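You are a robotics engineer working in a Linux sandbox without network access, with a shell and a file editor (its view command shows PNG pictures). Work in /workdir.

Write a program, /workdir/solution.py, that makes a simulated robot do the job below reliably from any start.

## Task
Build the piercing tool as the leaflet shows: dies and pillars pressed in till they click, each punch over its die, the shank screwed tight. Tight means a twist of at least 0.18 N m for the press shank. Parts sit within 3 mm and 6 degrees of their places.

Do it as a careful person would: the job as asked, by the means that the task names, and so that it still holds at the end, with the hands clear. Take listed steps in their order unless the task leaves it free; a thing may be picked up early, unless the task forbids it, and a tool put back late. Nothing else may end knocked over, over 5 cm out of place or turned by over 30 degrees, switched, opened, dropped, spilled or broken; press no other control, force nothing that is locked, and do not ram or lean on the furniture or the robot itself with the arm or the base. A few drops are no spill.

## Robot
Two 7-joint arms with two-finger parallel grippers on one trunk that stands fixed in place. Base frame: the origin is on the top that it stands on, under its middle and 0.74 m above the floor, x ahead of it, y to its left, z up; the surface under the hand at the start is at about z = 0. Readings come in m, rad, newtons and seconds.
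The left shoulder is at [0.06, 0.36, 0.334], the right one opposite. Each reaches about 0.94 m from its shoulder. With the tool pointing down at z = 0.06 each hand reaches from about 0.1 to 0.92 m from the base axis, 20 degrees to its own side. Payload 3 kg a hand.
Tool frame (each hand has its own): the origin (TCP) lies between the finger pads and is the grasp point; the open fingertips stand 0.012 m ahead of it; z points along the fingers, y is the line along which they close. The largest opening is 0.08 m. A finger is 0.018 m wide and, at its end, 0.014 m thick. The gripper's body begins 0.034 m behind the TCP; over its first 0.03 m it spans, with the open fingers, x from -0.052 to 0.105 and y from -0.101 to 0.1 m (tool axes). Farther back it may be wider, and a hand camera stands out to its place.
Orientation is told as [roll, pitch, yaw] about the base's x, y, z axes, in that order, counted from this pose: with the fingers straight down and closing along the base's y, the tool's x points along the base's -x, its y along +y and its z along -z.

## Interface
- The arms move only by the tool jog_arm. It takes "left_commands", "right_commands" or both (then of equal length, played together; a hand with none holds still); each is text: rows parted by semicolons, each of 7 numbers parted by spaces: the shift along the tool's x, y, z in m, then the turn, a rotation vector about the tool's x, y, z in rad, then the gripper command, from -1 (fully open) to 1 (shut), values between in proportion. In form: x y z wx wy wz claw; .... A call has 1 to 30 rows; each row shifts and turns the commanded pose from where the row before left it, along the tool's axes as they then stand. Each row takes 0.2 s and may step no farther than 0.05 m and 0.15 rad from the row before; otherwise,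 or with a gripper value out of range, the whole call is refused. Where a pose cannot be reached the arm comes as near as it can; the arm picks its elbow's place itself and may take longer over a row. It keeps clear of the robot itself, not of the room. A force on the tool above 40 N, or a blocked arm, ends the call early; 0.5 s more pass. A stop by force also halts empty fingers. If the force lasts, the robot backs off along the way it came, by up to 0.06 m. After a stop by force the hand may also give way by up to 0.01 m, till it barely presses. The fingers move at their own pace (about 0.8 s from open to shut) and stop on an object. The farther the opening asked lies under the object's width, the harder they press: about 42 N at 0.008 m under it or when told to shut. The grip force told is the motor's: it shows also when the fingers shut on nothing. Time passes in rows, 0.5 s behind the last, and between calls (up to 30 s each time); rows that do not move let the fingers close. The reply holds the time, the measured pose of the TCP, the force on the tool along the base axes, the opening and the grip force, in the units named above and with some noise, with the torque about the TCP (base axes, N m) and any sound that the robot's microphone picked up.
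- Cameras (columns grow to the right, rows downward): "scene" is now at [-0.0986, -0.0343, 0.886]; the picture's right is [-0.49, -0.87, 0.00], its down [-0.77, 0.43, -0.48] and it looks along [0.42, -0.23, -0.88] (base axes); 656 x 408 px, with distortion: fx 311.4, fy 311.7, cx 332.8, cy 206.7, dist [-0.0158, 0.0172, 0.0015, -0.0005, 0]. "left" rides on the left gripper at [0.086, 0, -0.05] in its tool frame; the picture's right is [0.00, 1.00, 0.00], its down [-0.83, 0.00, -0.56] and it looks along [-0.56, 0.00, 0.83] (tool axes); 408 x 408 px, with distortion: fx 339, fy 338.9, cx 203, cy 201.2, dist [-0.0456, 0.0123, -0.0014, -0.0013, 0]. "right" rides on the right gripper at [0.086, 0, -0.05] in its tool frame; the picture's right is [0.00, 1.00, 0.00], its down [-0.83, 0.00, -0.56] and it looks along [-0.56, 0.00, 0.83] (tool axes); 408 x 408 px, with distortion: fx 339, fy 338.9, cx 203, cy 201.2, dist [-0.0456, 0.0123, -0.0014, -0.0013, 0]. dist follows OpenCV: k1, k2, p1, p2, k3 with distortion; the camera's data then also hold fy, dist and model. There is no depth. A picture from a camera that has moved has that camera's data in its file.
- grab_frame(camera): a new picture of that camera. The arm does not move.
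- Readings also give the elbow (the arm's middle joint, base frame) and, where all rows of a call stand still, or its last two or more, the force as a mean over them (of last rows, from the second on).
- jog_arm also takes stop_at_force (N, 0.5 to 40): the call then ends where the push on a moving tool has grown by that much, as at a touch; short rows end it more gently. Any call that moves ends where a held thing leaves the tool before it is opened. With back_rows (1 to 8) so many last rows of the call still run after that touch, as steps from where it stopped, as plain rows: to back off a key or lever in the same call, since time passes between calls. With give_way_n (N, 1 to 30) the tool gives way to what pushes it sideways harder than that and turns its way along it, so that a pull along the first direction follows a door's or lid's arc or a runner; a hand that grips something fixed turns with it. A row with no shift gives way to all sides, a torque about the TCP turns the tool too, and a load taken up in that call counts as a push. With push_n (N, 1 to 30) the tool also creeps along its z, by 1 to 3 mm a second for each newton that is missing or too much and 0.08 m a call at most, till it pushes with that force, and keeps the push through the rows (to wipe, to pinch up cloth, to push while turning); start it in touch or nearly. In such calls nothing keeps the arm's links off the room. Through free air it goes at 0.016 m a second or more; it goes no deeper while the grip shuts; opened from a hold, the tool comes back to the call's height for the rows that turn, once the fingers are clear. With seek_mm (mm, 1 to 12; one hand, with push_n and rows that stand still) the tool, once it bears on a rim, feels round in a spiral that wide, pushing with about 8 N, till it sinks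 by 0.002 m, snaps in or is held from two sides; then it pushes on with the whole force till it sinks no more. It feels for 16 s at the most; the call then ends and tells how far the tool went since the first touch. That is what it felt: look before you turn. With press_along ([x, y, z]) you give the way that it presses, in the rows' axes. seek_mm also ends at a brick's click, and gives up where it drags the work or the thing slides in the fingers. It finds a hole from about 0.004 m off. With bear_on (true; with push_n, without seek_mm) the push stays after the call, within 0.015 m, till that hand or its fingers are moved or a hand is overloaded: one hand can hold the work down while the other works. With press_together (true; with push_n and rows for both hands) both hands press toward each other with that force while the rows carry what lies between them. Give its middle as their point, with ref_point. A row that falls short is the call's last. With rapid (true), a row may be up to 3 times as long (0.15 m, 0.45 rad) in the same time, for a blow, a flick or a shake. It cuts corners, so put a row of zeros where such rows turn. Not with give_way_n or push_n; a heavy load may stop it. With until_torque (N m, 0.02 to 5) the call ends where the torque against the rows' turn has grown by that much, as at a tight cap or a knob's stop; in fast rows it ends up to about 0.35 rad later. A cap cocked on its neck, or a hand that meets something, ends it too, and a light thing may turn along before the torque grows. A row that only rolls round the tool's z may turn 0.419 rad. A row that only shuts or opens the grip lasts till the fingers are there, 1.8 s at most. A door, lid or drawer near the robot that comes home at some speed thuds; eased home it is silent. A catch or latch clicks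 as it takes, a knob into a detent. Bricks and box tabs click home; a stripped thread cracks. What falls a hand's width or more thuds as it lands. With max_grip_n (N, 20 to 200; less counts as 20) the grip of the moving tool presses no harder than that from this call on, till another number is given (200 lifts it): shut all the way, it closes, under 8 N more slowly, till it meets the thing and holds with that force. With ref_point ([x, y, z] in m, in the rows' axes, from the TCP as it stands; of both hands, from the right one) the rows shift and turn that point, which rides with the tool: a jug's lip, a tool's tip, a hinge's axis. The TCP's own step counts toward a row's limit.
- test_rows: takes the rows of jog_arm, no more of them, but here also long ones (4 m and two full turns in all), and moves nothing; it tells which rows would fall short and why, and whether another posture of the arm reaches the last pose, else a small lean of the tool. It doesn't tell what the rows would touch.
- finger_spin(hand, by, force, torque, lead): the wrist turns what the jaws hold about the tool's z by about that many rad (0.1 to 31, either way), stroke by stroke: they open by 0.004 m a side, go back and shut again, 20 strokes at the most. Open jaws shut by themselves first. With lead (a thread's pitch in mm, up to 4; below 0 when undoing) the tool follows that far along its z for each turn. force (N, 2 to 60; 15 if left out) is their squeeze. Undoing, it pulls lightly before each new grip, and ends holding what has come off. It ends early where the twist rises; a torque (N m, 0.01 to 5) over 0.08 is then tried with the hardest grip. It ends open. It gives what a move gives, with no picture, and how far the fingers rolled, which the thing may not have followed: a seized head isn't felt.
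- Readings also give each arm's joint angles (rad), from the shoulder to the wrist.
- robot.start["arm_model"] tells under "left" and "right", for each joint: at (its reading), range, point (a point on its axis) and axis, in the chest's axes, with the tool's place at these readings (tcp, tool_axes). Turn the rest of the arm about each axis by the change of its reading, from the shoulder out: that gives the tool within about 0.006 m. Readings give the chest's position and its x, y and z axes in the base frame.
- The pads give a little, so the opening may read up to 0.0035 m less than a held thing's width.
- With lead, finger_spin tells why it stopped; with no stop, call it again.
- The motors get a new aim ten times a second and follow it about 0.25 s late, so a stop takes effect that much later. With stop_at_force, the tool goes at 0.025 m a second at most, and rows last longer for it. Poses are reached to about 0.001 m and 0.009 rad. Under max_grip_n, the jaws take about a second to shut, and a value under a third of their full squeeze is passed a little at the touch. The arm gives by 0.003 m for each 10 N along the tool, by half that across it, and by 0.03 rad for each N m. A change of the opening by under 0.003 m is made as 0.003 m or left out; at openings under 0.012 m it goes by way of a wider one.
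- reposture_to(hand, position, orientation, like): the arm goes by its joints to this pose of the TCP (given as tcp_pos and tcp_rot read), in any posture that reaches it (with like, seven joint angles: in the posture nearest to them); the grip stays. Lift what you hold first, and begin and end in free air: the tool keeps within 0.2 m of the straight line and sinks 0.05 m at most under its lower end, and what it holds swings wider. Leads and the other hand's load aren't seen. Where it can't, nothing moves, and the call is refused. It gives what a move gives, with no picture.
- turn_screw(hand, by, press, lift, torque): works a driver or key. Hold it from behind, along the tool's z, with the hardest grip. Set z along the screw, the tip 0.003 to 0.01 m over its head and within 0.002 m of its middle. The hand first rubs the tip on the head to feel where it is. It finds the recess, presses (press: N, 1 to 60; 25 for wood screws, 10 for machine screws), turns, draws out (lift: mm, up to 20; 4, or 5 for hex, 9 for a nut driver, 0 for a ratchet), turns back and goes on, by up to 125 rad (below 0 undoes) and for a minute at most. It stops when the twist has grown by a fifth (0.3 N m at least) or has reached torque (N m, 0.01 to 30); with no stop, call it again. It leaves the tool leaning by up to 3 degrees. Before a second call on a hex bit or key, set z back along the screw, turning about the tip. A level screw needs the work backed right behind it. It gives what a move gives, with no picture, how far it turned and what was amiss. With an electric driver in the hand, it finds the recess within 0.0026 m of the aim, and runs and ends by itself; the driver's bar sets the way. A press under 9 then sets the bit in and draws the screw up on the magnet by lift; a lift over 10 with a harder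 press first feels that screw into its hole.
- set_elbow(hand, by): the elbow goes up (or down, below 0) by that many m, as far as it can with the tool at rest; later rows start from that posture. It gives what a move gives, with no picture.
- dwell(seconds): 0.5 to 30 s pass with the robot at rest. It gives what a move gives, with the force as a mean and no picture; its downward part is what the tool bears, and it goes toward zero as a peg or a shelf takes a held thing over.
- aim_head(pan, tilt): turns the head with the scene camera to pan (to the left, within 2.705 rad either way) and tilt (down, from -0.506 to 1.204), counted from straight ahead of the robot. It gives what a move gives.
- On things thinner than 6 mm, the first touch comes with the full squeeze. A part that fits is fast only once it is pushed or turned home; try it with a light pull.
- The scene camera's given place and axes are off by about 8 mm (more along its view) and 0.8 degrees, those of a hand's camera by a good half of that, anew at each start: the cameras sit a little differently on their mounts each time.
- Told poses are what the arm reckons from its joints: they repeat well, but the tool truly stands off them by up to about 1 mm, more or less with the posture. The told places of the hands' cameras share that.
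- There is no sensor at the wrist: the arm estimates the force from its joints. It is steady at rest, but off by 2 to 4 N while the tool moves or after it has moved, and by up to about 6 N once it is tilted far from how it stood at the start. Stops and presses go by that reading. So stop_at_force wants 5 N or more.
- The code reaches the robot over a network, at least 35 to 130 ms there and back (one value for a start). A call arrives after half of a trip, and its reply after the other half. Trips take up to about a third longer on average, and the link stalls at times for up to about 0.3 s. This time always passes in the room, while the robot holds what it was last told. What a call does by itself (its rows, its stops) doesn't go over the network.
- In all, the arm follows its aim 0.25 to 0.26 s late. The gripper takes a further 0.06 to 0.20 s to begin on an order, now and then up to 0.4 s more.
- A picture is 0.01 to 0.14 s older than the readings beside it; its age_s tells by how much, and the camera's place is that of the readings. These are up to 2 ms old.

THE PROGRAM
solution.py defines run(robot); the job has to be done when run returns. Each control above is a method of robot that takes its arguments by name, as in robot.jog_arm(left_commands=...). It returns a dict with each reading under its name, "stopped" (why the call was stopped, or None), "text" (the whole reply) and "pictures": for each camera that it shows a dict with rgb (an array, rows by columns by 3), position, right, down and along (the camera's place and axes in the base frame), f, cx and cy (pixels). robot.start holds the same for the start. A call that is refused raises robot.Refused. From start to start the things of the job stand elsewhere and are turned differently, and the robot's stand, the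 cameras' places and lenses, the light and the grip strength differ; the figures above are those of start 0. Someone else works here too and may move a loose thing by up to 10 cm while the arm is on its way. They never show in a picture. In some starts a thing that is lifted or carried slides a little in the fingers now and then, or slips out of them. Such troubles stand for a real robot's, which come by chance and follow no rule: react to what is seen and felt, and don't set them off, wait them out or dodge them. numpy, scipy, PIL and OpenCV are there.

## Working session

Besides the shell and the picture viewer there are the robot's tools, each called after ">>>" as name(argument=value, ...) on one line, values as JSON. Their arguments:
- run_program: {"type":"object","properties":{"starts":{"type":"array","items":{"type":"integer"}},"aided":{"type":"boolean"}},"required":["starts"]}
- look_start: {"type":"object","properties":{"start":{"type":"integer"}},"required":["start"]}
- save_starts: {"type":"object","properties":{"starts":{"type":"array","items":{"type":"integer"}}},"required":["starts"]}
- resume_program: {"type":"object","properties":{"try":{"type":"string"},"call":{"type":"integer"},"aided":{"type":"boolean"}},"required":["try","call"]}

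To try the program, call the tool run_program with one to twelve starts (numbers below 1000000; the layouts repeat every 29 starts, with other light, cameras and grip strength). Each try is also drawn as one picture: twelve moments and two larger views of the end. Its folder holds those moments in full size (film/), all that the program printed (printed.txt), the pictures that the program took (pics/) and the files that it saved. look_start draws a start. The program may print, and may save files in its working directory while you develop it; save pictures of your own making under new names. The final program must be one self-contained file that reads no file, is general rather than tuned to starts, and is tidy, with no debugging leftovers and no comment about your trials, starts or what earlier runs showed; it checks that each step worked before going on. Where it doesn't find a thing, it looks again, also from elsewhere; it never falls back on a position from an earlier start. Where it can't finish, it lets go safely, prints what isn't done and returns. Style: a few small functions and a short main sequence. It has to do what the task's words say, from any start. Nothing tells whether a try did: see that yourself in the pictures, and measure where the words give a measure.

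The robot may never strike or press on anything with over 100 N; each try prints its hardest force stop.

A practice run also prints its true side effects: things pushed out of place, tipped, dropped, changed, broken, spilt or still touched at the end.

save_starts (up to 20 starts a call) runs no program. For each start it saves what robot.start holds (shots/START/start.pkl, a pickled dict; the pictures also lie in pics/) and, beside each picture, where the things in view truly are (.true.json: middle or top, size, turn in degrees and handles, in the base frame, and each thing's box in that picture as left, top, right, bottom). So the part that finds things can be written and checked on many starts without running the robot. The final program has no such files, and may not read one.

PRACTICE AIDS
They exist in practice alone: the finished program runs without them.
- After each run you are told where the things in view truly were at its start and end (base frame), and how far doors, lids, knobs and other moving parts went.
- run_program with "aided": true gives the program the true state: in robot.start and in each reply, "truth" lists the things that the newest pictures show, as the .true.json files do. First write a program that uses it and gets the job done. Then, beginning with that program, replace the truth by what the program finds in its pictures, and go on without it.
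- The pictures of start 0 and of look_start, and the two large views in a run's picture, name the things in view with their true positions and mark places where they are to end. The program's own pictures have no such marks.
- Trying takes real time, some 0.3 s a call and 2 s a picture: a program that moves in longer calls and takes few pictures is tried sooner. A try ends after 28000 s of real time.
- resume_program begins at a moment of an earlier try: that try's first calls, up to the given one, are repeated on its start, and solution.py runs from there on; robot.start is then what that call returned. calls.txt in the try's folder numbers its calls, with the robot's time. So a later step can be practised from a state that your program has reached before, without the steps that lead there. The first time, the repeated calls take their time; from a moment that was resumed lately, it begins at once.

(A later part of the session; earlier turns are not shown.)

```bash
cd /workdir; ls; ls src dev; wc -l src/*.py
```

```text
dev
pics
runs
shots
solution.py
src
start0
tmp
dev:
base0.py
build.sh
cal0.py
ed.py
exp_margin.py
exp_move.py
exp_phys.py
exp_rows.py
exp_survey.py
fake.py
kin0.py
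lib.py
mont.py
plan_all.py
pr.sh
res.sh
test_find.py
tools.py
tr.sh
trace.py

src:
10_shapes.py
20_vision.py
25_finding.py
30_arm.py
40_rig.py
50_planning.py
60_looking.py
70_handling.py
80_job.py
  193 src/10_shapes.py
  216 src/20_vision.py
   88 src/25_finding.py
  159 src/30_arm.py
  139 src/40_rig.py
  148 src/50_planning.py
  119 src/60_looking.py
  223 src/70_handling.py
  115 src/80_job.py
 1400 total
```

```bash
cd /workdir; cat src/00*.py src/10*.py src/20*.py 2>/dev/null
```

```text
"""Builds the piercing tool in the leaflet's order, finding every part with the hand cameras.

Lengths are in metres, but for the shape tables (mm). A pose is a 4 x 4 matrix in the base frame.
"""
from contextlib import suppress
from dataclasses import dataclass, field
from functools import cache, cached_property
from itertools import product

import cv2
import numpy as np
from scipy.sparse.csgraph import dijkstra
from scipy.spatial.distance import cdist
from scipy.spatial.transform import Rotation

MM = 0.001
UP = np.array([0.0, 0.0, 1.0])


class Trouble(Exception):
    """A step did not work."""


# ---------------------------------------------------------------- poses

def rot_z(angle):
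    c, s, o = np.cos(angle), np.sin(angle), np.zeros(np.shape(angle))
    return np.stack([c, -s, o, s, c, o, o, o, o + 1], -1).reshape(o.shape + (3, 3))


def rot_y(angle):
    c, s, o = np.cos(angle), np.sin(angle), np.zeros(np.shape(angle))
    return np.stack([c, o, s, o, o + 1, o, -s, o, c], -1).reshape(o.shape + (3, 3))


def pose_of(place=(0, 0, 0), axes=np.eye(3)):
    pose = np.eye(4)
    pose[:3, :3], pose[:3, 3] = axes, place
    return pose


def nudge(six):
    """The pose of a shift and a rotation vector."""
    return pose_of(six[:3], Rotation.from_rotvec(six[3:]).as_matrix())


def raised(pose, height):
    return pose_of(UP * height) @ pose


def apply(pose, points):
    return np.asarray(points) @ pose[:3, :3].T + pose[:3, 3]


def unit(vectors):
    return vectors / (np.linalg.norm(vectors, axis=-1, keepdims=True) + 1e-12)


inv, norm = np.linalg.inv, np.linalg.norm


# ---------------------------------------------------------------- shapes

def block(length, width, foot, top, corner=5, x=0, bevel=1):
    return np.array([x, length / 2, width / 2, corner, bevel, foot, top]) * MM


def rod(diameter, foot, top, bevel=1, x=0):
    return block(diameter, diameter, foot, top, diameter / 2, x, bevel)


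@dataclass
class Shape:
    """Upright blocks and rods. The first has the colour, and the holes (x, diameter), which go through or not."""
    colour: str
    solids: list
    holes: tuple = ()
    lead_in: float = 1
    through: bool = True
    berth: float = 0  # how far off the robot keeps by itself (m)

    @property
    def height(self):
        return max(solid[6] for solid in self.solids)

    @property
    def width(self):
        return 2 * self.solids[0][2]

    @property
    def round(self):
        return self.solids[0][1] == self.solids[0][3]


SHAPES = {
    "shoe": Shape("grey", [block(150, 84, 0, 20)], ((-52, 16.25), (-16, 24.3), (16, 18.3), (52, 16.25)), 1, False),
    "holder": Shape("green", [block(208, 56, 0, 24)], ((-78, 18), (-26, 18), (26, 16), (78, 10)), 0.7, False),
    "stripper": Shape("grey", [block(134, 40, 0, 10)], ((-52, 16.6), (-16, 14.6), (16, 8.6), (52, 16.6))),
    "punch plate": Shape("orange", [block(138, 50, 0, 16), rod(8, 15, 36)],
                         ((-52, 16.4), (-16, 14.2), (16, 8.2), (52, 16.4))),
    "large die": Shape("grey", [rod(24, 0, 19)], ((0, 14.4),), 0),
    "small die": Shape("grey", [rod(18, 0, 19)], ((0, 8.4),), 0),
    "pillar": Shape("grey", [rod(16, 0, 89.7), rod(11, 94, 94, 0)]),
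    "collar": Shape("gold", [rod(26, 0, 12)], ((0, 16.7),)),
    "spring": Shape("blue", [rod(26, 0, 28, 0)], ((0, 16.7),)),
    "large punch": Shape("gold", [rod(20, 52, 62, 0.6), rod(14, 0, 52, 0)]),
    "small punch": Shape("gold", [rod(16, 52, 62, 0.6), rod(8, 0, 52, 0)]),
    "shank": Shape("grey", [rod(50, 0, 6, 0.6), rod(25, 5, 23), rod(25, 25, 36, 2)]),
    "leaflet": Shape("grey", [block(420, 297, -4, 0)]),
    "far side": Shape("grey", [block(1200, 1200, 0, 270)]),
    "arm base": Shape("grey", [rod(140, 0, 140), block(130, 130, 0, 100, 30, -60), block(150, 190, 0, 30, 30, -80)],
                      berth=0.028),
    "mast foot": Shape("grey", [rod(100, 0, 100), block(180, 50, 85, 125, 10, -12)]),
    "mast": Shape("grey", [block(50, 40, 0, 900)]),
}


@dataclass(eq=False)
class Thing:
    kind: str
    pose: np.ndarray

    @property
    def shape(self):
        return SHAPES[self.kind]

    @property
    def place(self):
        return self.pose[:3, 3]

    @property
    def middle(self):
        return apply(self.pose, UP * self.shape.height / 2)

    def distance(self, points, hollow=False):
        """Signed distance of points from the thing's surface, with its holes open if hollow."""
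        x, y, z = np.moveaxis(apply(inv(self.pose), points), -1, 0)
        nearest = np.inf
        for centre, half_x, half_y, corner, bevel, foot, top in self.shape.solids:
            flat = corner_distance(abs(x - centre) - half_x + corner, abs(y) - half_y + corner) - corner
            for hole_x, diameter in self.shape.holes if hollow else ():
                flat = np.maximum(flat, diameter / 2 * MM - np.hypot(x - hole_x * MM, y))
            tall = np.maximum(foot - z, z - top)
            nearest = np.minimum(nearest, np.maximum(corner_distance(flat, tall), (flat + tall + bevel) / np.sqrt(2)))
        return nearest


def corner_distance(a, b):
    return np.hypot(np.maximum(a, 0), np.maximum(b, 0)) + np.minimum(np.maximum(a, b), 0)


def rim(solid, z, inset=0):
    """Points round a solid at one height, and the rim's direction at each."""
    centre, (half_x, half_y, corner) = solid[0], solid[1:4] - inset
    if half_x == corner:
        turn = rot_z(np.arange(36) * np.pi / 18)
        return turn[:, :, 0] * corner + [centre, 0, z], turn[:, :, 1]
    xs, ys = np.linspace(-1, 1, 24) * (half_x - corner), np.linspace(-1, 1, 12) * (half_y - corner)
    points = [(x, s * half_y, z) for x in xs for s in (1, -1)] + [(s * half_x, y, z) for y in ys for s in (1, -1)]
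    return np.array(points) + [centre, 0, 0], np.repeat(np.eye(3)[:2], [48, 24], axis=0)


@cache
def rims(kind):
    """Points and directions of a kind's edges; a bevel has two."""
    shape, found = SHAPES[kind], []
    walls = [(solid, 1, (1, -1)) for solid in shape.solids]
    walls += [(np.r_[rod(size, 0, 0, shape.lead_in, x)[:5], shape.solids[0][5:]], -1, (1, -1)[:1 + shape.through])
              for x, size in shape.holes]
    for solid, inward, ends in walls:
        bevel = solid[4]
        for end, drop in product(ends, {0, bevel}):
            found.append(np.hstack(rim(solid, solid[5 + (end > 0)] - end * drop, inward * (bevel - drop))))
    return np.vstack(found)


def edges(thing, eye, others=()):
    """Points and directions (in the thing's frame) of the edges that can be seen from eye."""
    local_eye, found = apply(inv(thing.pose), eye), [rims(thing.kind)]
    for centre, radius, _, corner, _, foot, top in thing.shape.solids:
        x, y = local_eye[0] - centre, local_eye[1]
        if radius == corner and np.hypot(x, y) > 1.5 * radius:
            for side, z in product((1, -1), np.arange(foot + 2 * MM, top - MM, 2 * MM)):
                across = np.arctan2(y, x) + side * np.arccos(radius / np.hypot(x, y))
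                found.append([centre + radius * np.cos(across), radius * np.sin(across), z, *UP])
    found = np.vstack(found)
    world = apply(thing.pose, found[:, :3])
    sight = world[:, None] + unit(eye - world)[:, None] * np.geomspace(0.5 * MM, 0.2, 34)[:, None]
    near = [each for each in others if each is not thing and each.distance(sight[::8, ::4]).min() < 0.04]
    seen = np.all([each.distance(sight, hollow=True).min(1) > -0.02 * MM for each in (thing, *near)], axis=0)
    return found[seen, :3], found[seen, 3:]


# ---------------------------------------------------------------- pictures and edge fitting

class View:
    """A hand camera's picture, with the tool's pose at that moment."""

    def __init__(self, picture, arm):
        self.mount, self.tool, self.opening = arm.mount, arm.pose, arm.opening
        axes = camera_axes(picture)
        self.told = pose_of(arm.pose[:3, 3] - axes @ inv(arm.camera)[:3, 3], axes)
        self.lens = np.array([[picture["f"], 0, picture["cx"]],
                              [0, picture.get("fy", picture["f"]), picture["cy"]], [0, 0, 1]])
        self.dist = np.array(picture.get("dist", np.zeros(5)), float)
        self.image = cv2.GaussianBlur(np.asarray(picture["rgb"], np.float32), (0, 0), 0.7)

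    @property
    def pose(self):
        return self.told @ nudge(self.mount)

    @property
    def eye(self):
        return self.pose[:3, 3]

    @property
    def free(self):
        """1 where the fingers do not hide the picture."""
        mask = np.ones(self.image.shape[:2], np.float32)
        finger = np.array([(x, y + self.opening / 2, z) for x in (-0.01, 0.01)
                           for y, z in ((0.001, 0.013), (0.017, 0.013), (0.03, -0.03), (0.001, -0.03))])
        for side in (1, -1):
            corners = self.project(apply(self.tool, finger * [1, side, 1])).round().astype(np.int32)
            cv2.fillConvexPoly(mask, cv2.convexHull(corners), 0)
        return mask

    def project(self, points):
        x, y, z = np.moveaxis(apply(inv(self.pose), points), -1, 0)
        x, y = (np.clip(v / np.maximum(z, MM), -2, 2) for v in (x, y))
        (k1, k2, p1, p2, k3), r = self.dist, x * x + y * y
        gain = 1 + r * (k1 + r * (k2 + r * k3))
        bent = np.stack([x * gain + 2 * p1 * x * y + p2 * (r + 2 * x * x),
                         y * gain + 2 * p2 * x * y + p1 * (r + 2 * y * y)], -1)
        return bent * np.diag(self.lens)[:2] + self.lens[:2, 2]

    def ground(self, pixels, z):
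        """Where the pixels' rays meet the level z."""
        flat = cv2.undistortPoints(np.array(pixels, float).reshape(-1, 1, 2), self.lens, self.dist)[:, 0]
        rays = np.c_[flat, np.ones(len(flat))] @ self.pose[:3, :3].T
        return self.eye + rays * (z - self.eye[2]) / np.minimum(rays[:, 2:], -0.01)

    def at(self, mask, points):
        """A mask's values at the points; 0 outside the picture and behind the fingers."""
        return sample(mask * self.free, self.project(points), cv2.BORDER_CONSTANT)

    @cached_property
    def colours(self):
        """A mask for each colour, judged against the wood's tint so that the light does not matter."""
        red, light, blue = np.moveaxis(np.log(cv2.GaussianBlur(self.image, (0, 0), 0.7) + 4), -1, 0)
        red, blue = red - light, blue - light
        woody = (abs(red - 0.22) < 0.22) & (abs(blue + 0.38) < 0.24)
        red, light, blue = (each - np.median(each[woody] if woody.any() else each) for each in (red, light, blue))
        grey = (abs(blue - 0.34) < 0.21) & (red > -0.4)
        return {"gold": (blue < -0.25) & (red < 0.3), "orange": red > 0.35, "green": (red < -0.35) & (blue < 0.2),
                "blue": blue > 0.55, "grey": grey, "white": grey & (light > 0), "wood": np.hypot(red, blue) < 0.12}


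def camera_axes(picture):
    return Rotation.from_matrix(np.c_[picture["right"], picture["down"], picture["along"]]).as_matrix()


def sample(image, pixels, border=cv2.BORDER_REPLICATE):
    grid = pixels.astype(np.float32).reshape(len(pixels), -1, 2)
    values = cv2.remap(image, grid, None, cv2.INTER_LINEAR, borderMode=border)
    return values.reshape(pixels.shape[:-1] + image.shape[2:])


def shown_edges(view, thing, others):
    """The edge points (in the thing's frame) that the view shows, and their normals in the picture."""
    if abs(view.project(thing.middle) - view.lens[:2, 2]).max() < 2 * view.lens[0, 2]:
        points, directions = edges(thing, view.eye, others)
        if len(points):
            shown = view.at(1, apply(thing.pose, points)) > 0.99
            ends = view.project(apply(thing.pose, [points[shown], (points + 0.1 * MM * directions)[shown]]))
            return points[shown], unit(ends[1] - ends[0])[:, ::-1] * [1, -1]
    return np.zeros((0, 3)), np.zeros((0, 2))


def match_edges(view, thing, reach, others):
    """Seeks each edge of the thing up to reach pixels to its sides.

    Returns the edge points, the pixels found, the edges' normals and their contrast; None if few show.
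    """
    points, normals = shown_edges(view, thing, others)
    if len(points) < 8:
        return None
    pixels, along = view.project(apply(thing.pose, points)), normals[:, ::-1] * [1, -1]
    steps = np.arange(-reach - 1, reach + 1.01, 0.25)
    line = pixels[:, None] + steps[:, None] * normals[:, None]
    profile = np.mean([sample(view.image, line + k * along[:, None]) for k in (-1, 0, 1)], axis=0)
    slope, steps = norm(profile[:, 6:] - profile[:, :-6], axis=-1), steps[4:-4]
    before, here, after = slope[:, :-2], slope[:, 1:-1], slope[:, 2:]
    peaks = here * ((here >= before) & (here > after))
    best = np.arange(len(points)), np.argmax(peaks * np.exp(-(steps / reach) ** 2), axis=1)
    fraction = (after[best] - before[best]) / np.maximum(2 * (2 * here[best] - before[best] - after[best]), 1e-3)
    offsets = steps[best[1]] + 0.25 * np.clip(fraction, -1, 1)
    return points, pixels + offsets[:, None] * normals, normals, np.minimum(peaks[best] / 25, 1) ** 2


def misfit(view, points, match):
    """How many pixels the points lie beside the edges found for them."""
    return ((view.project(points) - match[1]) * match[2]).sum(-1)


def support(views, things, others=()):
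    """The share of the things' edges that the views bear out; 0 if none shows them."""
    borne = shown = 0
    for view, thing in product(views, things):
        if match := match_edges(view, thing, 3, others):
            errors = misfit(view, apply(thing.pose, match[0]), match)
            borne, shown = borne + match[3] @ np.exp(-(errors / 1.4) ** 2), shown + len(errors)
    return borne / max(shown, 8)


class Body:
    """Things that move as one. play is how far they may well be off, along and about the frame's axes."""

    def __init__(self, things, play=None, frame=None):
        self.things, self.frame = things, things[0].pose if frame is None else frame
        self.play = np.array([0.006, 0.006, 0, 0, 0, 0.05 * (not things[0].shape.round)] if play is None else play)
        self.within, self.shift = [inv(self.frame) @ thing.pose for thing in things], np.zeros(6)

    def move(self, shift):
        self.shift[:] = shift
        for thing, within in zip(self.things, self.within):
            thing.pose = self.frame @ nudge(shift) @ within


def evolve(tries, score, jitters):
    """The best of many tries, bred on over a few ever finer rounds."""
    dice = np.random.default_rng(0)
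    for number, jitter in enumerate([*jitters, 0]):
        best = tries[np.argsort(-score(tries, number))[:40]]
        tries = np.vstack([best, np.repeat(best, 15, axis=0) + dice.normal(0, 1, (600, best.shape[1])) * jitter])
    return tries[0]


def seek(view, body, others=()):
    """Moves the body, within its play, to where the view shows most of its edges."""
    def score(tries, number):
        moved = points @ Rotation.from_rotvec(-tries[:, 3:]).as_matrix() + tries[:, None, :3]
        pixels, across = view.project(apply(body.frame, moved)), normals * (4, 3, 2, 1)[number]
        contrast = norm(sample(view.image, pixels + across) - sample(view.image, pixels - across), axis=-1)
        return np.tanh(contrast / 30).mean(1) - 0.004 * ((tries / (body.play + 1e-9)) ** 2).sum(1)

    shown = [shown_edges(view, thing, others) for thing in body.things]
    points = np.vstack([apply(within, each[0]) for within, each in zip(body.within, shown)])
    normals = np.vstack([each[1] for each in shown])
    if len(points) >= 8:
        tries = np.random.default_rng(0).normal(0, 1, (2000, 6)) * np.linspace(0, 1.6, 2000)[:, None] * body.play
        body.move(evolve(tries, score, np.outer([0.2, 0.1, 0.04], body.play)))


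def leverage(frame, points, slopes):
    """How shifts along and turns about a frame's axes change the misfits."""
    return np.c_[slopes @ frame[:3, :3], np.cross(points - frame[:3, 3], slopes) @ frame[:3, :3]]


def improve(matches, bodies, mounts, scale):
    """One robust least-squares step on the bodies and the cameras' mounts. Misfits over scale pixels count little."""
    play = np.array([body.play for body in bodies] + [[0.005] * 3 + [0.008] * 3] * len(mounts))
    values = np.array([body.shift for body in bodies] + list(mounts))
    stiffness, pull = np.eye(play.size), (values / (play + 1e-9)).ravel()
    for i, view, thing, match in matches:
        points = apply(thing.pose, match[0])
        errors = misfit(view, points + 1e-5 * np.eye(4)[:, None, :3], match)
        slopes, levers = (errors[:3] - errors[3]).T / 1e-5, np.zeros((len(points), *play.shape))
        levers[:, i] = leverage(bodies[i].frame, points, slopes)
        for j in (j for j, mount in enumerate(mounts) if mount is view.mount):
            levers[:, len(bodies) + j] = -leverage(view.pose, points, slopes)
        levers = (levers * play).reshape(len(points), -1)
        weighed = levers.T * match[3] / (1 + (errors[3] / scale) ** 2)
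        stiffness, pull = stiffness + weighed @ levers, pull + weighed @ errors[3]
    values -= np.linalg.solve(stiffness, pull).reshape(play.shape) * play
    for body, shift in zip(bodies, values):
        body.move(shift)
    for mount, shift in zip(mounts, values[len(bodies):]):
        mount[:] = shift


def align(views, bodies, others=(), reaches=(5, 3, 2), mounts=()):
    """Moves the bodies, and mends the cameras' mounts, till the edges lie on those in the views."""
    for reach in reaches:
        matches = [(i, view, thing, match) for i, body in enumerate(bodies) for thing in body.things for view in views
                   if (match := match_edges(view, thing, reach, others))]
        for _ in range(3):
            improve(matches, bodies, mounts, reach / 3)


def spot(view, body, others=()):
    """Finds a body near where it is thought to be, and tells how well it shows there."""
    seek(view, body, others)
    align([view], [body], others, (3, 2))
    return support([view], body.things, others)


def calibrate(views, things, others):
    """Finds how the cameras truly sit on the hands, from things that several views show."""
    mounts, matches = list({id(view.mount): view.mount for view in views}.values()), []
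    for view, (i, thing) in product(views, enumerate(things)):
        twin, rest = Thing(thing.kind, thing.pose), [each for each in others if each is not thing]
        if spot(view, Body([twin], [0.01, 0.01, 0.004, 0, 0, 0.03]), rest) > 0.4:
            matches.append((i, view, thing, match_edges(view, twin, 2, rest)))
    bodies = [Body([thing]) for thing in things]
    for scale in (30, 15, 8, 4, 2):
        improve(matches, bodies, mounts, scale)
    align(views, bodies, others, (4, 2), mounts)
```

```bash
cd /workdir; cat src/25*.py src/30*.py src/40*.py
```

```text
# ---------------------------------------------------------------- finding things

def find_leaflet(views):
    """The sheet that leans back from the robot, and the ground behind it, where other people's things lie."""
    def score(tries, _):
        points = sheet @ rot_z(-tries[:, 2]) + tries[:, None] * [1, 1, 0]
        return sum(view.at(view.colours["white"] - 3.0 * view.colours["wood"], points).sum(1) for view in views)

    lean = nudge([0, 0, 0.133, 1.06, 0, 0])
    sheet = apply(lean, np.mgrid[-0.2:0.201:0.05, -0.14:0.141:0.056, :1].reshape(3, -1).T)
    tries = np.random.default_rng(0).uniform([0.2, -0.5, -2.8], [0.9, 0.5, -0.35], (5000, 3))
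    x, y, heading = evolve(tries, score, np.outer([0.03, 0.02, 0.01, 0.005, 0.002], [1, 1, 4]))
    foot = pose_of((x, y, 0), rot_z(heading))
    return [Thing("leaflet", foot @ lean), Thing("far side", foot @ pose_of((0, 0.69, 0)))]


def blobs(view, colour):
    """The convex outlines of a colour's patches."""
    mask = (view.colours[colour] * view.free).astype(np.uint8)
    mask = cv2.morphologyEx(mask, cv2.MORPH_CLOSE, np.ones((3, 3)))
    outlines = cv2.findContours(mask, cv2.RETR_EXTERNAL, cv2.CHAIN_APPROX_SIMPLE)[0]
    return [cv2.convexHull(each).astype(np.float32) for each in outlines if cv2.contourArea(each) > 20]


def outline(view, thing):
    """The convex outline of the thing's coloured solid."""
    solid = thing.shape.solids[0]
    points = apply(thing.pose, np.vstack([rim(solid, z)[0] for z in solid[5:]]))
    return cv2.convexHull(view.project(points).astype(np.float32))


def overlap(a, b):
    shared = cv2.intersectConvexConvex(a, b)[0]
    return shared / (cv2.contourArea(a) + cv2.contourArea(b) - shared)


def guesses(view, kind, level=0):
    """Ways for a thing of this kind to stand so that it explains a patch of its colour."""
    shape = SHAPES[kind]
    height = level + shape.solids[0][5:].mean()
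    for blob in blobs(view, shape.colour):
        centre, sides, angle = cv2.minAreaRect(view.ground(blob, height)[:, :2].astype(np.float32))
        heading = np.radians(angle + 90 * (sides[1] > sides[0]))
        for turn in [0] if shape.round else [heading, heading + np.pi]:
            thing = Thing(kind, pose_of((*centre, level), rot_z(turn)))
            if overlap(outline(view, thing), blob) > 0.45:
                yield thing


def likeness(views, thing, others):
    """How well the thing's edges and its colour show in the views, from 0 to 1."""
    hits = shown = 0
    for view in views:
        solid = np.zeros_like(view.free)
        cv2.fillConvexPoly(solid, outline(view, thing).round().astype(np.int32), 1)
        hits += (solid * view.free * view.colours[thing.shape.colour]).sum()
        shown += (solid * view.free).sum()
    return support(views, [thing], others) * min(hits / (shown + 1) / 0.6, 1)


def find(views, kinds, known):
    """All things of these kinds that the views show besides the known ones, the surest first."""
    found = []
    for view in views:
        for thing in (thing for kind in kinds for thing in guesses(view, kind) if apart(view, thing, known)):
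            align([view], [Body([thing])], known, (8, 4, 2))
            if likeness([view], thing, known) > 0.25 and not any(alike(thing, each[1]) for each in found):
                align(views, [Body([thing])], known, (6, 3))
                found.append((likeness(views, thing, known), thing, view))
    chosen = []
    for score, thing, view in sorted(found, key=lambda each: -each[0]):
        if score > 0.2 and apart(view, thing, chosen):
            chosen.append(thing)
            thing.score = score
    return chosen


def apart(view, thing, others):
    """Whether the thing stands clear of the others, and its patch in the view is none of theirs."""
    patch = outline(view, thing)
    return all(each.distance(thing.middle) > 0.004 and
               (each.shape.colour != thing.shape.colour or overlap(outline(view, each), patch) < 0.3) for each in others)


def alike(a, b):
    return a.kind == b.kind and norm(a.place - b.place) < 0.006 and a.pose[:3, 0] @ b.pose[:3, 0] > 0.9


# ---------------------------------------------------------------- arms

DOWN = np.diag([-1.0, 1.0, -1.0])
UPPER_ARM, FOREARM, WRIST = np.array([[0.0825, 0, 0.316], [-0.0825, 0, 0.384], [-0.088, 0, 0.207]])
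TUCKED = np.array([-0.5, 0, 2.2, 0, 1.3])  # joints 2 to 6 with the hand drawn in and up
LINK_BALLS = [np.array(balls) * MM for balls in (  # x, y, z, radius; from the shoulder out
    [(0, -75, 0, 60), (0, -30, 0, 60), (0, -30, -60, 58), (0, 0, -120, 58), (0, 0, -170, 58)],
    [(0, 30, 0, 60), (0, 75, 0, 60), (0, 30, 60, 58), (0, 0, 120, 58), (0, 0, 170, 58)],
    [(0, 0, 216, 58), (20, 10, 260, 55), (80, 60, 316, 55), (80, 20, 316, 55)],
    [(0, -20, 0, 55), (0, -60, 0, 55), (-80, 0, 60, 55), (-80, 0, 100, 58)],
    [(0, 0, -220, 58), (0, 45, -170, 50), (0, 80, -100, 35), (0, 75, 0, 55), (0, 40, 0, 55)],
    [(0, 0, 0, 50), (-88, 0, -35, 50), (-88, 0, 10, 50)],
    [(0, 0, -135, 46), (0, 65, -122, 24), (0, -65, -122, 24), (88, 0, -62, 19), (60, 0, -78, 12)]
    + [(0, y, -54, 20) for y in range(-82, 83, 20)] + [(0, y, -82, 29) for y in range(-75, 76, 30)]
    + [(-39, y, z, 15) for y in (-6, 6) for z in (-58, -73)])]


def finger_balls(opening):
    profile = [(3, 7, 5, 7), (-3, 7, 5, 7), (3, 7, -4, 7), (-3, 7, -4, 7), (0, 13, -16, 11), (0, 18, -29, 11)]
    return np.array([(x, s * (y + opening / 2 / MM), z, r) for x, y, z, r in profile for s in (1, -1)]) * MM


def placed(balls, place, axes):
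    """Balls given in some frames, told in the base frame."""
    centres = balls[:, :3] @ np.swapaxes(axes, -1, -2) + place[..., None, :]
    return np.concatenate([centres, np.broadcast_to(balls[:, 3:], centres.shape[:-1] + (1,))], -1)


def gap_to_things(balls, things):
    gaps = [(thing.distance(balls[..., :3]) - balls[..., 3]).min(-1) - thing.shape.berth for thing in things]
    return np.min(gaps + [np.ones(balls.shape[:-2])], axis=0)


def lowest(balls):
    return (balls[..., 2] - balls[..., 3]).min(-1)


def gap_between(a, b):
    offset = a[..., :, None, :3] - b[..., None, :, :3]
    return (np.sqrt(np.einsum("...i,...i", offset, offset)) - a[..., :, None, 3] - b[..., None, :, 3]).min((-1, -2))


class Arm:
    """One arm's geometry and its readings."""

    def __init__(self, name, start):
        model = start["arm_model"][name]
        self.name, self.claw, self.mount, self.tuned = name, -1.0, np.zeros(6), False
        self.shoulder = np.add(start["chest position"], model["point"][0])
        self.limits = np.array(model["range"])
        self.signs = np.where(np.arange(7) % 2, 1, np.sign(model["axis"][0][2]))
        self.read(start)
        picture = start["pictures"][name]
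        self.camera = inv(self.pose) @ pose_of(picture["position"], camera_axes(picture))
        self.aim = self.pose  # the commanded pose, which the rows of a move start from
        self.load = None  # the thing in the fingers, with its pose in the tool's frame

    def read(self, reply):
        axes = Rotation.from_euler("xyz", reply[f"{self.name}_tcp_rot"]).as_matrix() @ DOWN
        self.pose = pose_of(reply[f"{self.name}_tcp_pos"], axes)
        self.joints = np.array(reply[f"{self.name}_joint angles"])
        self.force = np.array(reply[f"{self.name}_force"])
        self.opening = reply[f"{self.name}_gripper_width"]

    def links(self, joints):
        """Place and axes of each link; the last is the tool's frame."""
        angles, axes = np.asarray(joints) * self.signs, [np.eye(3)]
        for i in range(7):
            axes.append(axes[-1] @ (rot_y if i % 2 else rot_z)(angles[..., i]))
        elbow = self.shoulder + axes[3] @ UPPER_ARM
        wrist = elbow + axes[4] @ FOREARM
        return list(zip([self.shoulder] * 3 + [elbow, wrist, wrist, wrist + axes[6] @ WRIST], axes[1:]))

    def balls(self, joints):
        return [placed(balls, *link) for balls, link in zip(LINK_BALLS, self.links(joints))]

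    def tip_balls(self):
        """The fingers and what they hold, in the tool's frame."""
        points = apply(self.load.pose, rims(self.load.kind)[::11, :3]) if self.load else np.zeros((0, 3))
        return np.vstack([finger_balls(self.opening), np.c_[points, np.zeros(len(points))]])

    def postures(self, pose):
        """Joint angles for a tool pose, four for each step of the last joint; NaN where there are none."""
        q7 = np.arange(*self.limits[6], 0.06) * self.signs[6]
        axes6 = pose[:3, :3] @ rot_z(-q7)
        reach = pose[:3, 3] - axes6 @ WRIST - self.shoulder
        straight = np.arctan2(*UPPER_ARM[::2]) - np.arctan2(*FOREARM[::2])
        cosine = ((reach ** 2).sum(1) - norm(UPPER_ARM) ** 2 - norm(FOREARM) ** 2) / 2 / norm(UPPER_ARM) / norm(FOREARM)
        found = []
        with np.errstate(invalid="ignore"):
            q4 = straight + np.arccos(cosine)
            in4, in6 = rot_y(-q4) @ UPPER_ARM + FOREARM, np.einsum("nji,nj->ni", axes6, reach)
            swing = np.arccos(in4[:, 2] / np.hypot(in6[:, 0], in6[:, 2]))
        for flip in (1, -1):
            q6 = (flip * swing - np.arctan2(in6[:, 0], in6[:, 2]) + 2) % (2 * np.pi) - 2
            in5 = np.einsum("nij,nj->ni", rot_y(q6), in6) * in4[:, :1]
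            q5 = np.arctan2(-in5[:, 1], in5[:, 0])
            axes3 = axes6 @ rot_y(-q6) @ rot_z(-q5) @ rot_y(-q4)
            for s in (1, -1):
                found.append(np.c_[np.arctan2(s * axes3[:, 1, 2], s * axes3[:, 0, 2]),
                                   s * np.arccos(np.clip(axes3[:, 2, 2], -1, 1)),
                                   np.arctan2(s * axes3[:, 2, 1], -s * axes3[:, 2, 0]), q4, q5, q6, q7])
        return np.vstack(found) * self.signs

    def slack(self, joints):
        """How far the nearest joint is from its end, or the elbow from straight."""
        ends = np.minimum(joints - self.limits[:, 0], self.limits[:, 1] - joints).min(-1)
        return np.minimum(ends, joints[..., 3] - 0.55)

    def room(self, joints, things, other_balls):
        """The least distance of the arm from the things, the other arm, itself and the top."""
        balls = self.balls(joints)
        outer = np.concatenate(balls[2:], -2)
        apart = cdist(outer[..., :3].reshape(-1, 3), other_balls[:, :3]) - other_balls[:, 3]
        apart = (apart.min(1).reshape(outer.shape[:-1]) - outer[..., 3]).min(-1)
        itself = gap_between(np.concatenate([balls[4][..., 3:, :], *balls[5:]], -2), np.concatenate(balls[:2], -2))
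        return np.min([gap_to_things(outer, things), apart - 0.01, itself, lowest(np.concatenate(balls[2:6], -2))], axis=0)

    def parked(self, away_from):
        """A raised posture that turns the arm's back on a place."""
        x, y = (self.shoulder - away_from)[:2]
        side = np.sign(self.shoulder[1])
        heading = side * np.clip(np.arctan2(side * y, x) % (2 * np.pi), 1.0, 2.7) if y * side > -abs(x) else side * 1.6
        return np.array([heading, -0.1, 0, 1.7, 0, np.pi - 1.6, 0]) * self.signs


def find_path(start, goal, room, limits):
    """Joint waypoints between which room() is ample, but for near the ends; None if there is no way."""
    def spare(joints):
        return room(joints) - np.minimum(0.035, (at_ends + 0.04 * cdist(joints, nodes[:2])).min(1))

    dice, nodes, blocked, checked = np.random.default_rng(0), np.array([start, goal]), [], set()
    at_ends = room(nodes) - 0.006
    for spread in (0, 0.15, 0.3, 0.3, 0.5, 0.5, 0.8, 0.8, 1.2):
        extra = start + dice.uniform(-0.2, 1.2, (200, 1)).clip(0, 1) * (goal - start)
        extra[:, 1:6] += dice.uniform(0, min(2 * spread, 1), (200, 1)) * (TUCKED - extra[:, 1:6])
        extra = np.clip(extra + dice.normal(0, spread, (200, 7)), limits[:, 0] + 0.03, limits[:, 1] - 0.03)
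        nodes = np.vstack([nodes, extra[spare(extra) > 0.01][:40 * bool(spread)]])
        cost = cdist(nodes, nodes) ** 1.3 + 0.5
        for _ in range(80):
            for a, b in blocked:
                cost[a, b] = cost[b, a] = np.inf
            before, route = dijkstra(cost, indices=1, return_predecessors=True)[1], [0]
            while route[-1] != 1 and before[route[-1]] >= 0:
                route.append(before[route[-1]])
            if route[-1] != 1:
                break
            legs = set(zip(route, route[1:])) - checked
            for a, b in legs:
                steps = int(abs(nodes[a] - nodes[b]).max() / 0.03) + 2
                if spare(np.linspace(nodes[a], nodes[b], steps)).min() < 0:
                    blocked.append((a, b))
                else:
                    checked.add((a, b))
            if legs <= checked:
                return nodes[route]
    return None


# ---------------------------------------------------------------- moving the robot

TRAVEL_FLOOR = 0.10  # nothing but the leaflet and the growing tool stands higher


class Rig:
    """The robot, the fixed frame round it, and the loose things on the top, of which some are built in."""

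    def __init__(self, robot):
        self.robot, self.reply = robot, robot.start
        self.arms = [Arm(name, robot.start) for name in ("left", "right")]
        self.frame = [Thing("mast foot", np.eye(4)), Thing("mast", pose_of((-0.007, 0, 0.11), rot_y(-0.2)))]
        self.frame += [Thing("arm base", pose_of(arm.shoulder * [1, 1, 0])) for arm in self.arms]
        self.things, self.built, self.tried, self.floor, self.clicks = [], [], [], 0.27, 0

    @property
    def host(self):
        """The shoe or, once it is on, the punch plate: what takes the next part."""
        return [thing for thing in self.built if thing.kind in ("shoe", "punch plate")][-1]

    def other(self, arm):
        return self.arms[arm is self.arms[0]]

    def around(self, *left_out):
        return [thing for thing in self.frame + self.things if thing not in left_out]

    def call(self, control, **arguments):
        """Calls a control, takes in the readings, and tells why it was stopped."""
        try:
            self.reply = getattr(self.robot, control)(**arguments)
        except self.robot.Refused as refusal:
            raise Trouble(f"{control} was refused: {refusal}") from None
        for arm in self.arms:
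            arm.read(self.reply)
        self.clicks += "snap" in str(self.reply.get("heard"))
        return self.reply["stopped"]

    def jog(self, arm, rows, **options):
        text = ";".join(" ".join(f"{value:.5f}" for value in (*row, arm.claw)) for row in rows)
        return self.call("jog_arm", **{f"{arm.name}_commands": text}, **options)

    def grip(self, arm, opening):
        if (claw := max(1 - opening / 0.04, -1)) != arm.claw:
            arm.claw = claw
            self.jog(arm, [np.zeros(6)])

    def slide(self, arm, pose, step=0.02, **options):
        """Moves the tool straight to a pose; tells whether it got there."""
        change = inv(arm.aim) @ pose
        shift, turn = change[:3, 3], Rotation.from_matrix(change[:3, :3]).as_rotvec()
        count = int(max(norm(shift) / step, norm(turn) / 0.08)) + 1
        rows = [(*Rotation.from_rotvec(-turn * i / count).apply(shift / count), *turn / count) for i in range(count)]
        stopped = any(self.jog(arm, rows[first:first + 30], **options) for first in range(0, count, 30))
        if stopped:
            pose = arm.aim @ nudge(np.r_[shift, turn] * (inv(arm.aim) @ arm.pose)[:3, 3].dot(shift) / shift.dot(shift))
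        miss = arm.pose[:3, 3] - pose[:3, 3]
        arm.aim = arm.pose if norm(miss) > 0.004 else pose_of(0.2 * miss * (not options)) @ pose
        return not stopped and norm(miss) < 0.004

    def lift(self, arm, height):
        self.slide(arm, raised(arm.aim, max(height - arm.aim[2, 3], 0)), 0.012)

    def swing(self, arm, joints, splits=3):
        """Goes to a nearby posture by the joints or, where the robot finds that too tight, in straight bits."""
        place, axes = arm.links(joints)[-1]
        try:
            reached = not self.call("reposture_to", hand=arm.name, position=place.tolist(), like=joints.tolist(),
                                    orientation=Rotation.from_matrix(axes @ DOWN).as_euler("xyz").tolist())
            arm.aim = pose_of(place, axes) if reached else arm.pose
        except Trouble:
            if splits and abs(joints - arm.joints).max() > 0.25:
                self.swing(arm, (arm.joints + joints) / 2, splits - 1)
                return self.swing(arm, joints, splits - 1)
            reached = self.slide(arm, pose_of(place, axes), 0.005, stop_at_force=15)
        if not reached:
            raise Trouble(f"the {arm.name} arm did not get through")

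    def travel(self, arm, goal):
        """Goes to a posture by a way above all loose things, with the other arm parked."""
        def room(joints):
            tip, balls = placed(arm.tip_balls(), *arm.links(joints)[-1]), arm.balls(joints)
            hand, whole = np.concatenate([tip, balls[6]], -2), np.concatenate([tip, *balls[2:]], -2)
            return np.min([arm.room(joints, self.frame, other), gap_to_things(hand, self.around()),
                           lowest(whole) - self.floor], axis=0)

        other = np.vstack(self.other(arm).balls(self.other(arm).joints))
        path = find_path(arm.joints, goal, room, arm.limits)
        if path is None:
            raise Trouble(f"there is no way for the {arm.name} arm")
        for a, b in zip(path, path[1:]):
            for joints in np.linspace(a, b, int((abs(b - a) / [1, 1, 1, 1, 1.5, 1.5, 3]).max()) + 2)[1:]:
                self.swing(arm, joints)

    def park(self, arm, away_from):
        goal = arm.parked(away_from)
        if abs(goal - arm.joints).max() > 0.3:
            self.travel(arm, goal)

    def go(self, arm, posture):
        """Takes the other arm out of the way, then travels."""
        other = self.other(arm)
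        swept = np.concatenate(arm.balls(np.linspace(arm.joints, posture, 12))[2:], -2)
        if gap_between(swept, np.vstack(other.balls(other.joints)[2:])).min() < 0.2:
            self.park(other, arm.links(posture)[-1][0])
        self.travel(arm, posture)

    def approach(self, reach, opening):
        """Opens the fingers so far and goes to the posture over a reach."""
        self.tried.append(reach)
        self.grip(reach.arm, opening)
        self.go(reach.arm, reach.posture)

    def nearest(self, place):
        return min(self.arms, key=lambda arm: norm(arm.pose[:3, 3] - place))

    def stance(self, arm, poses):
        """The cost and the posture, at the first of the tool poses, of best passing through them all."""
        joints = np.array([arm.postures(pose) for pose in poses])
        with np.errstate(invalid="ignore"):
            slack = arm.slack(joints).min(0)
            usable = (slack > 0.03) & (abs(np.diff(joints, axis=0)).max((0, 2), initial=0) < 1.2)
        if not usable.any():
            return np.inf, None
        joints, slack, other = joints[:, usable], slack[usable], self.other(arm)
        room = arm.room(joints, self.frame, np.vstack(other.balls(other.parked(poses[0][:3, 3])))).min(0)
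        cost = 2 * lack(slack, 0.03, 0.4) + 5 * lack(room, 0.008, 0.07) + 0.1 * (joints[0][:, [2, 4]] ** 2).sum(1)
        cost += 0.08 * norm(joints[0] - arm.joints, axis=1)
        return cost.min(), joints[0, cost.argmin()]

    def look(self, arm):
        self.call("dwell", seconds=0.5)
        return View(self.robot.grab_frame(camera=arm.name)["pictures"][arm.name], arm)


def lack(value, least, ample):
    """0 for an ample value, rising to 1 at the least that will do, and endless below it."""
    return np.where(value < least, np.inf, np.maximum((ample - value) / (ample - least), 0) ** 2)
```

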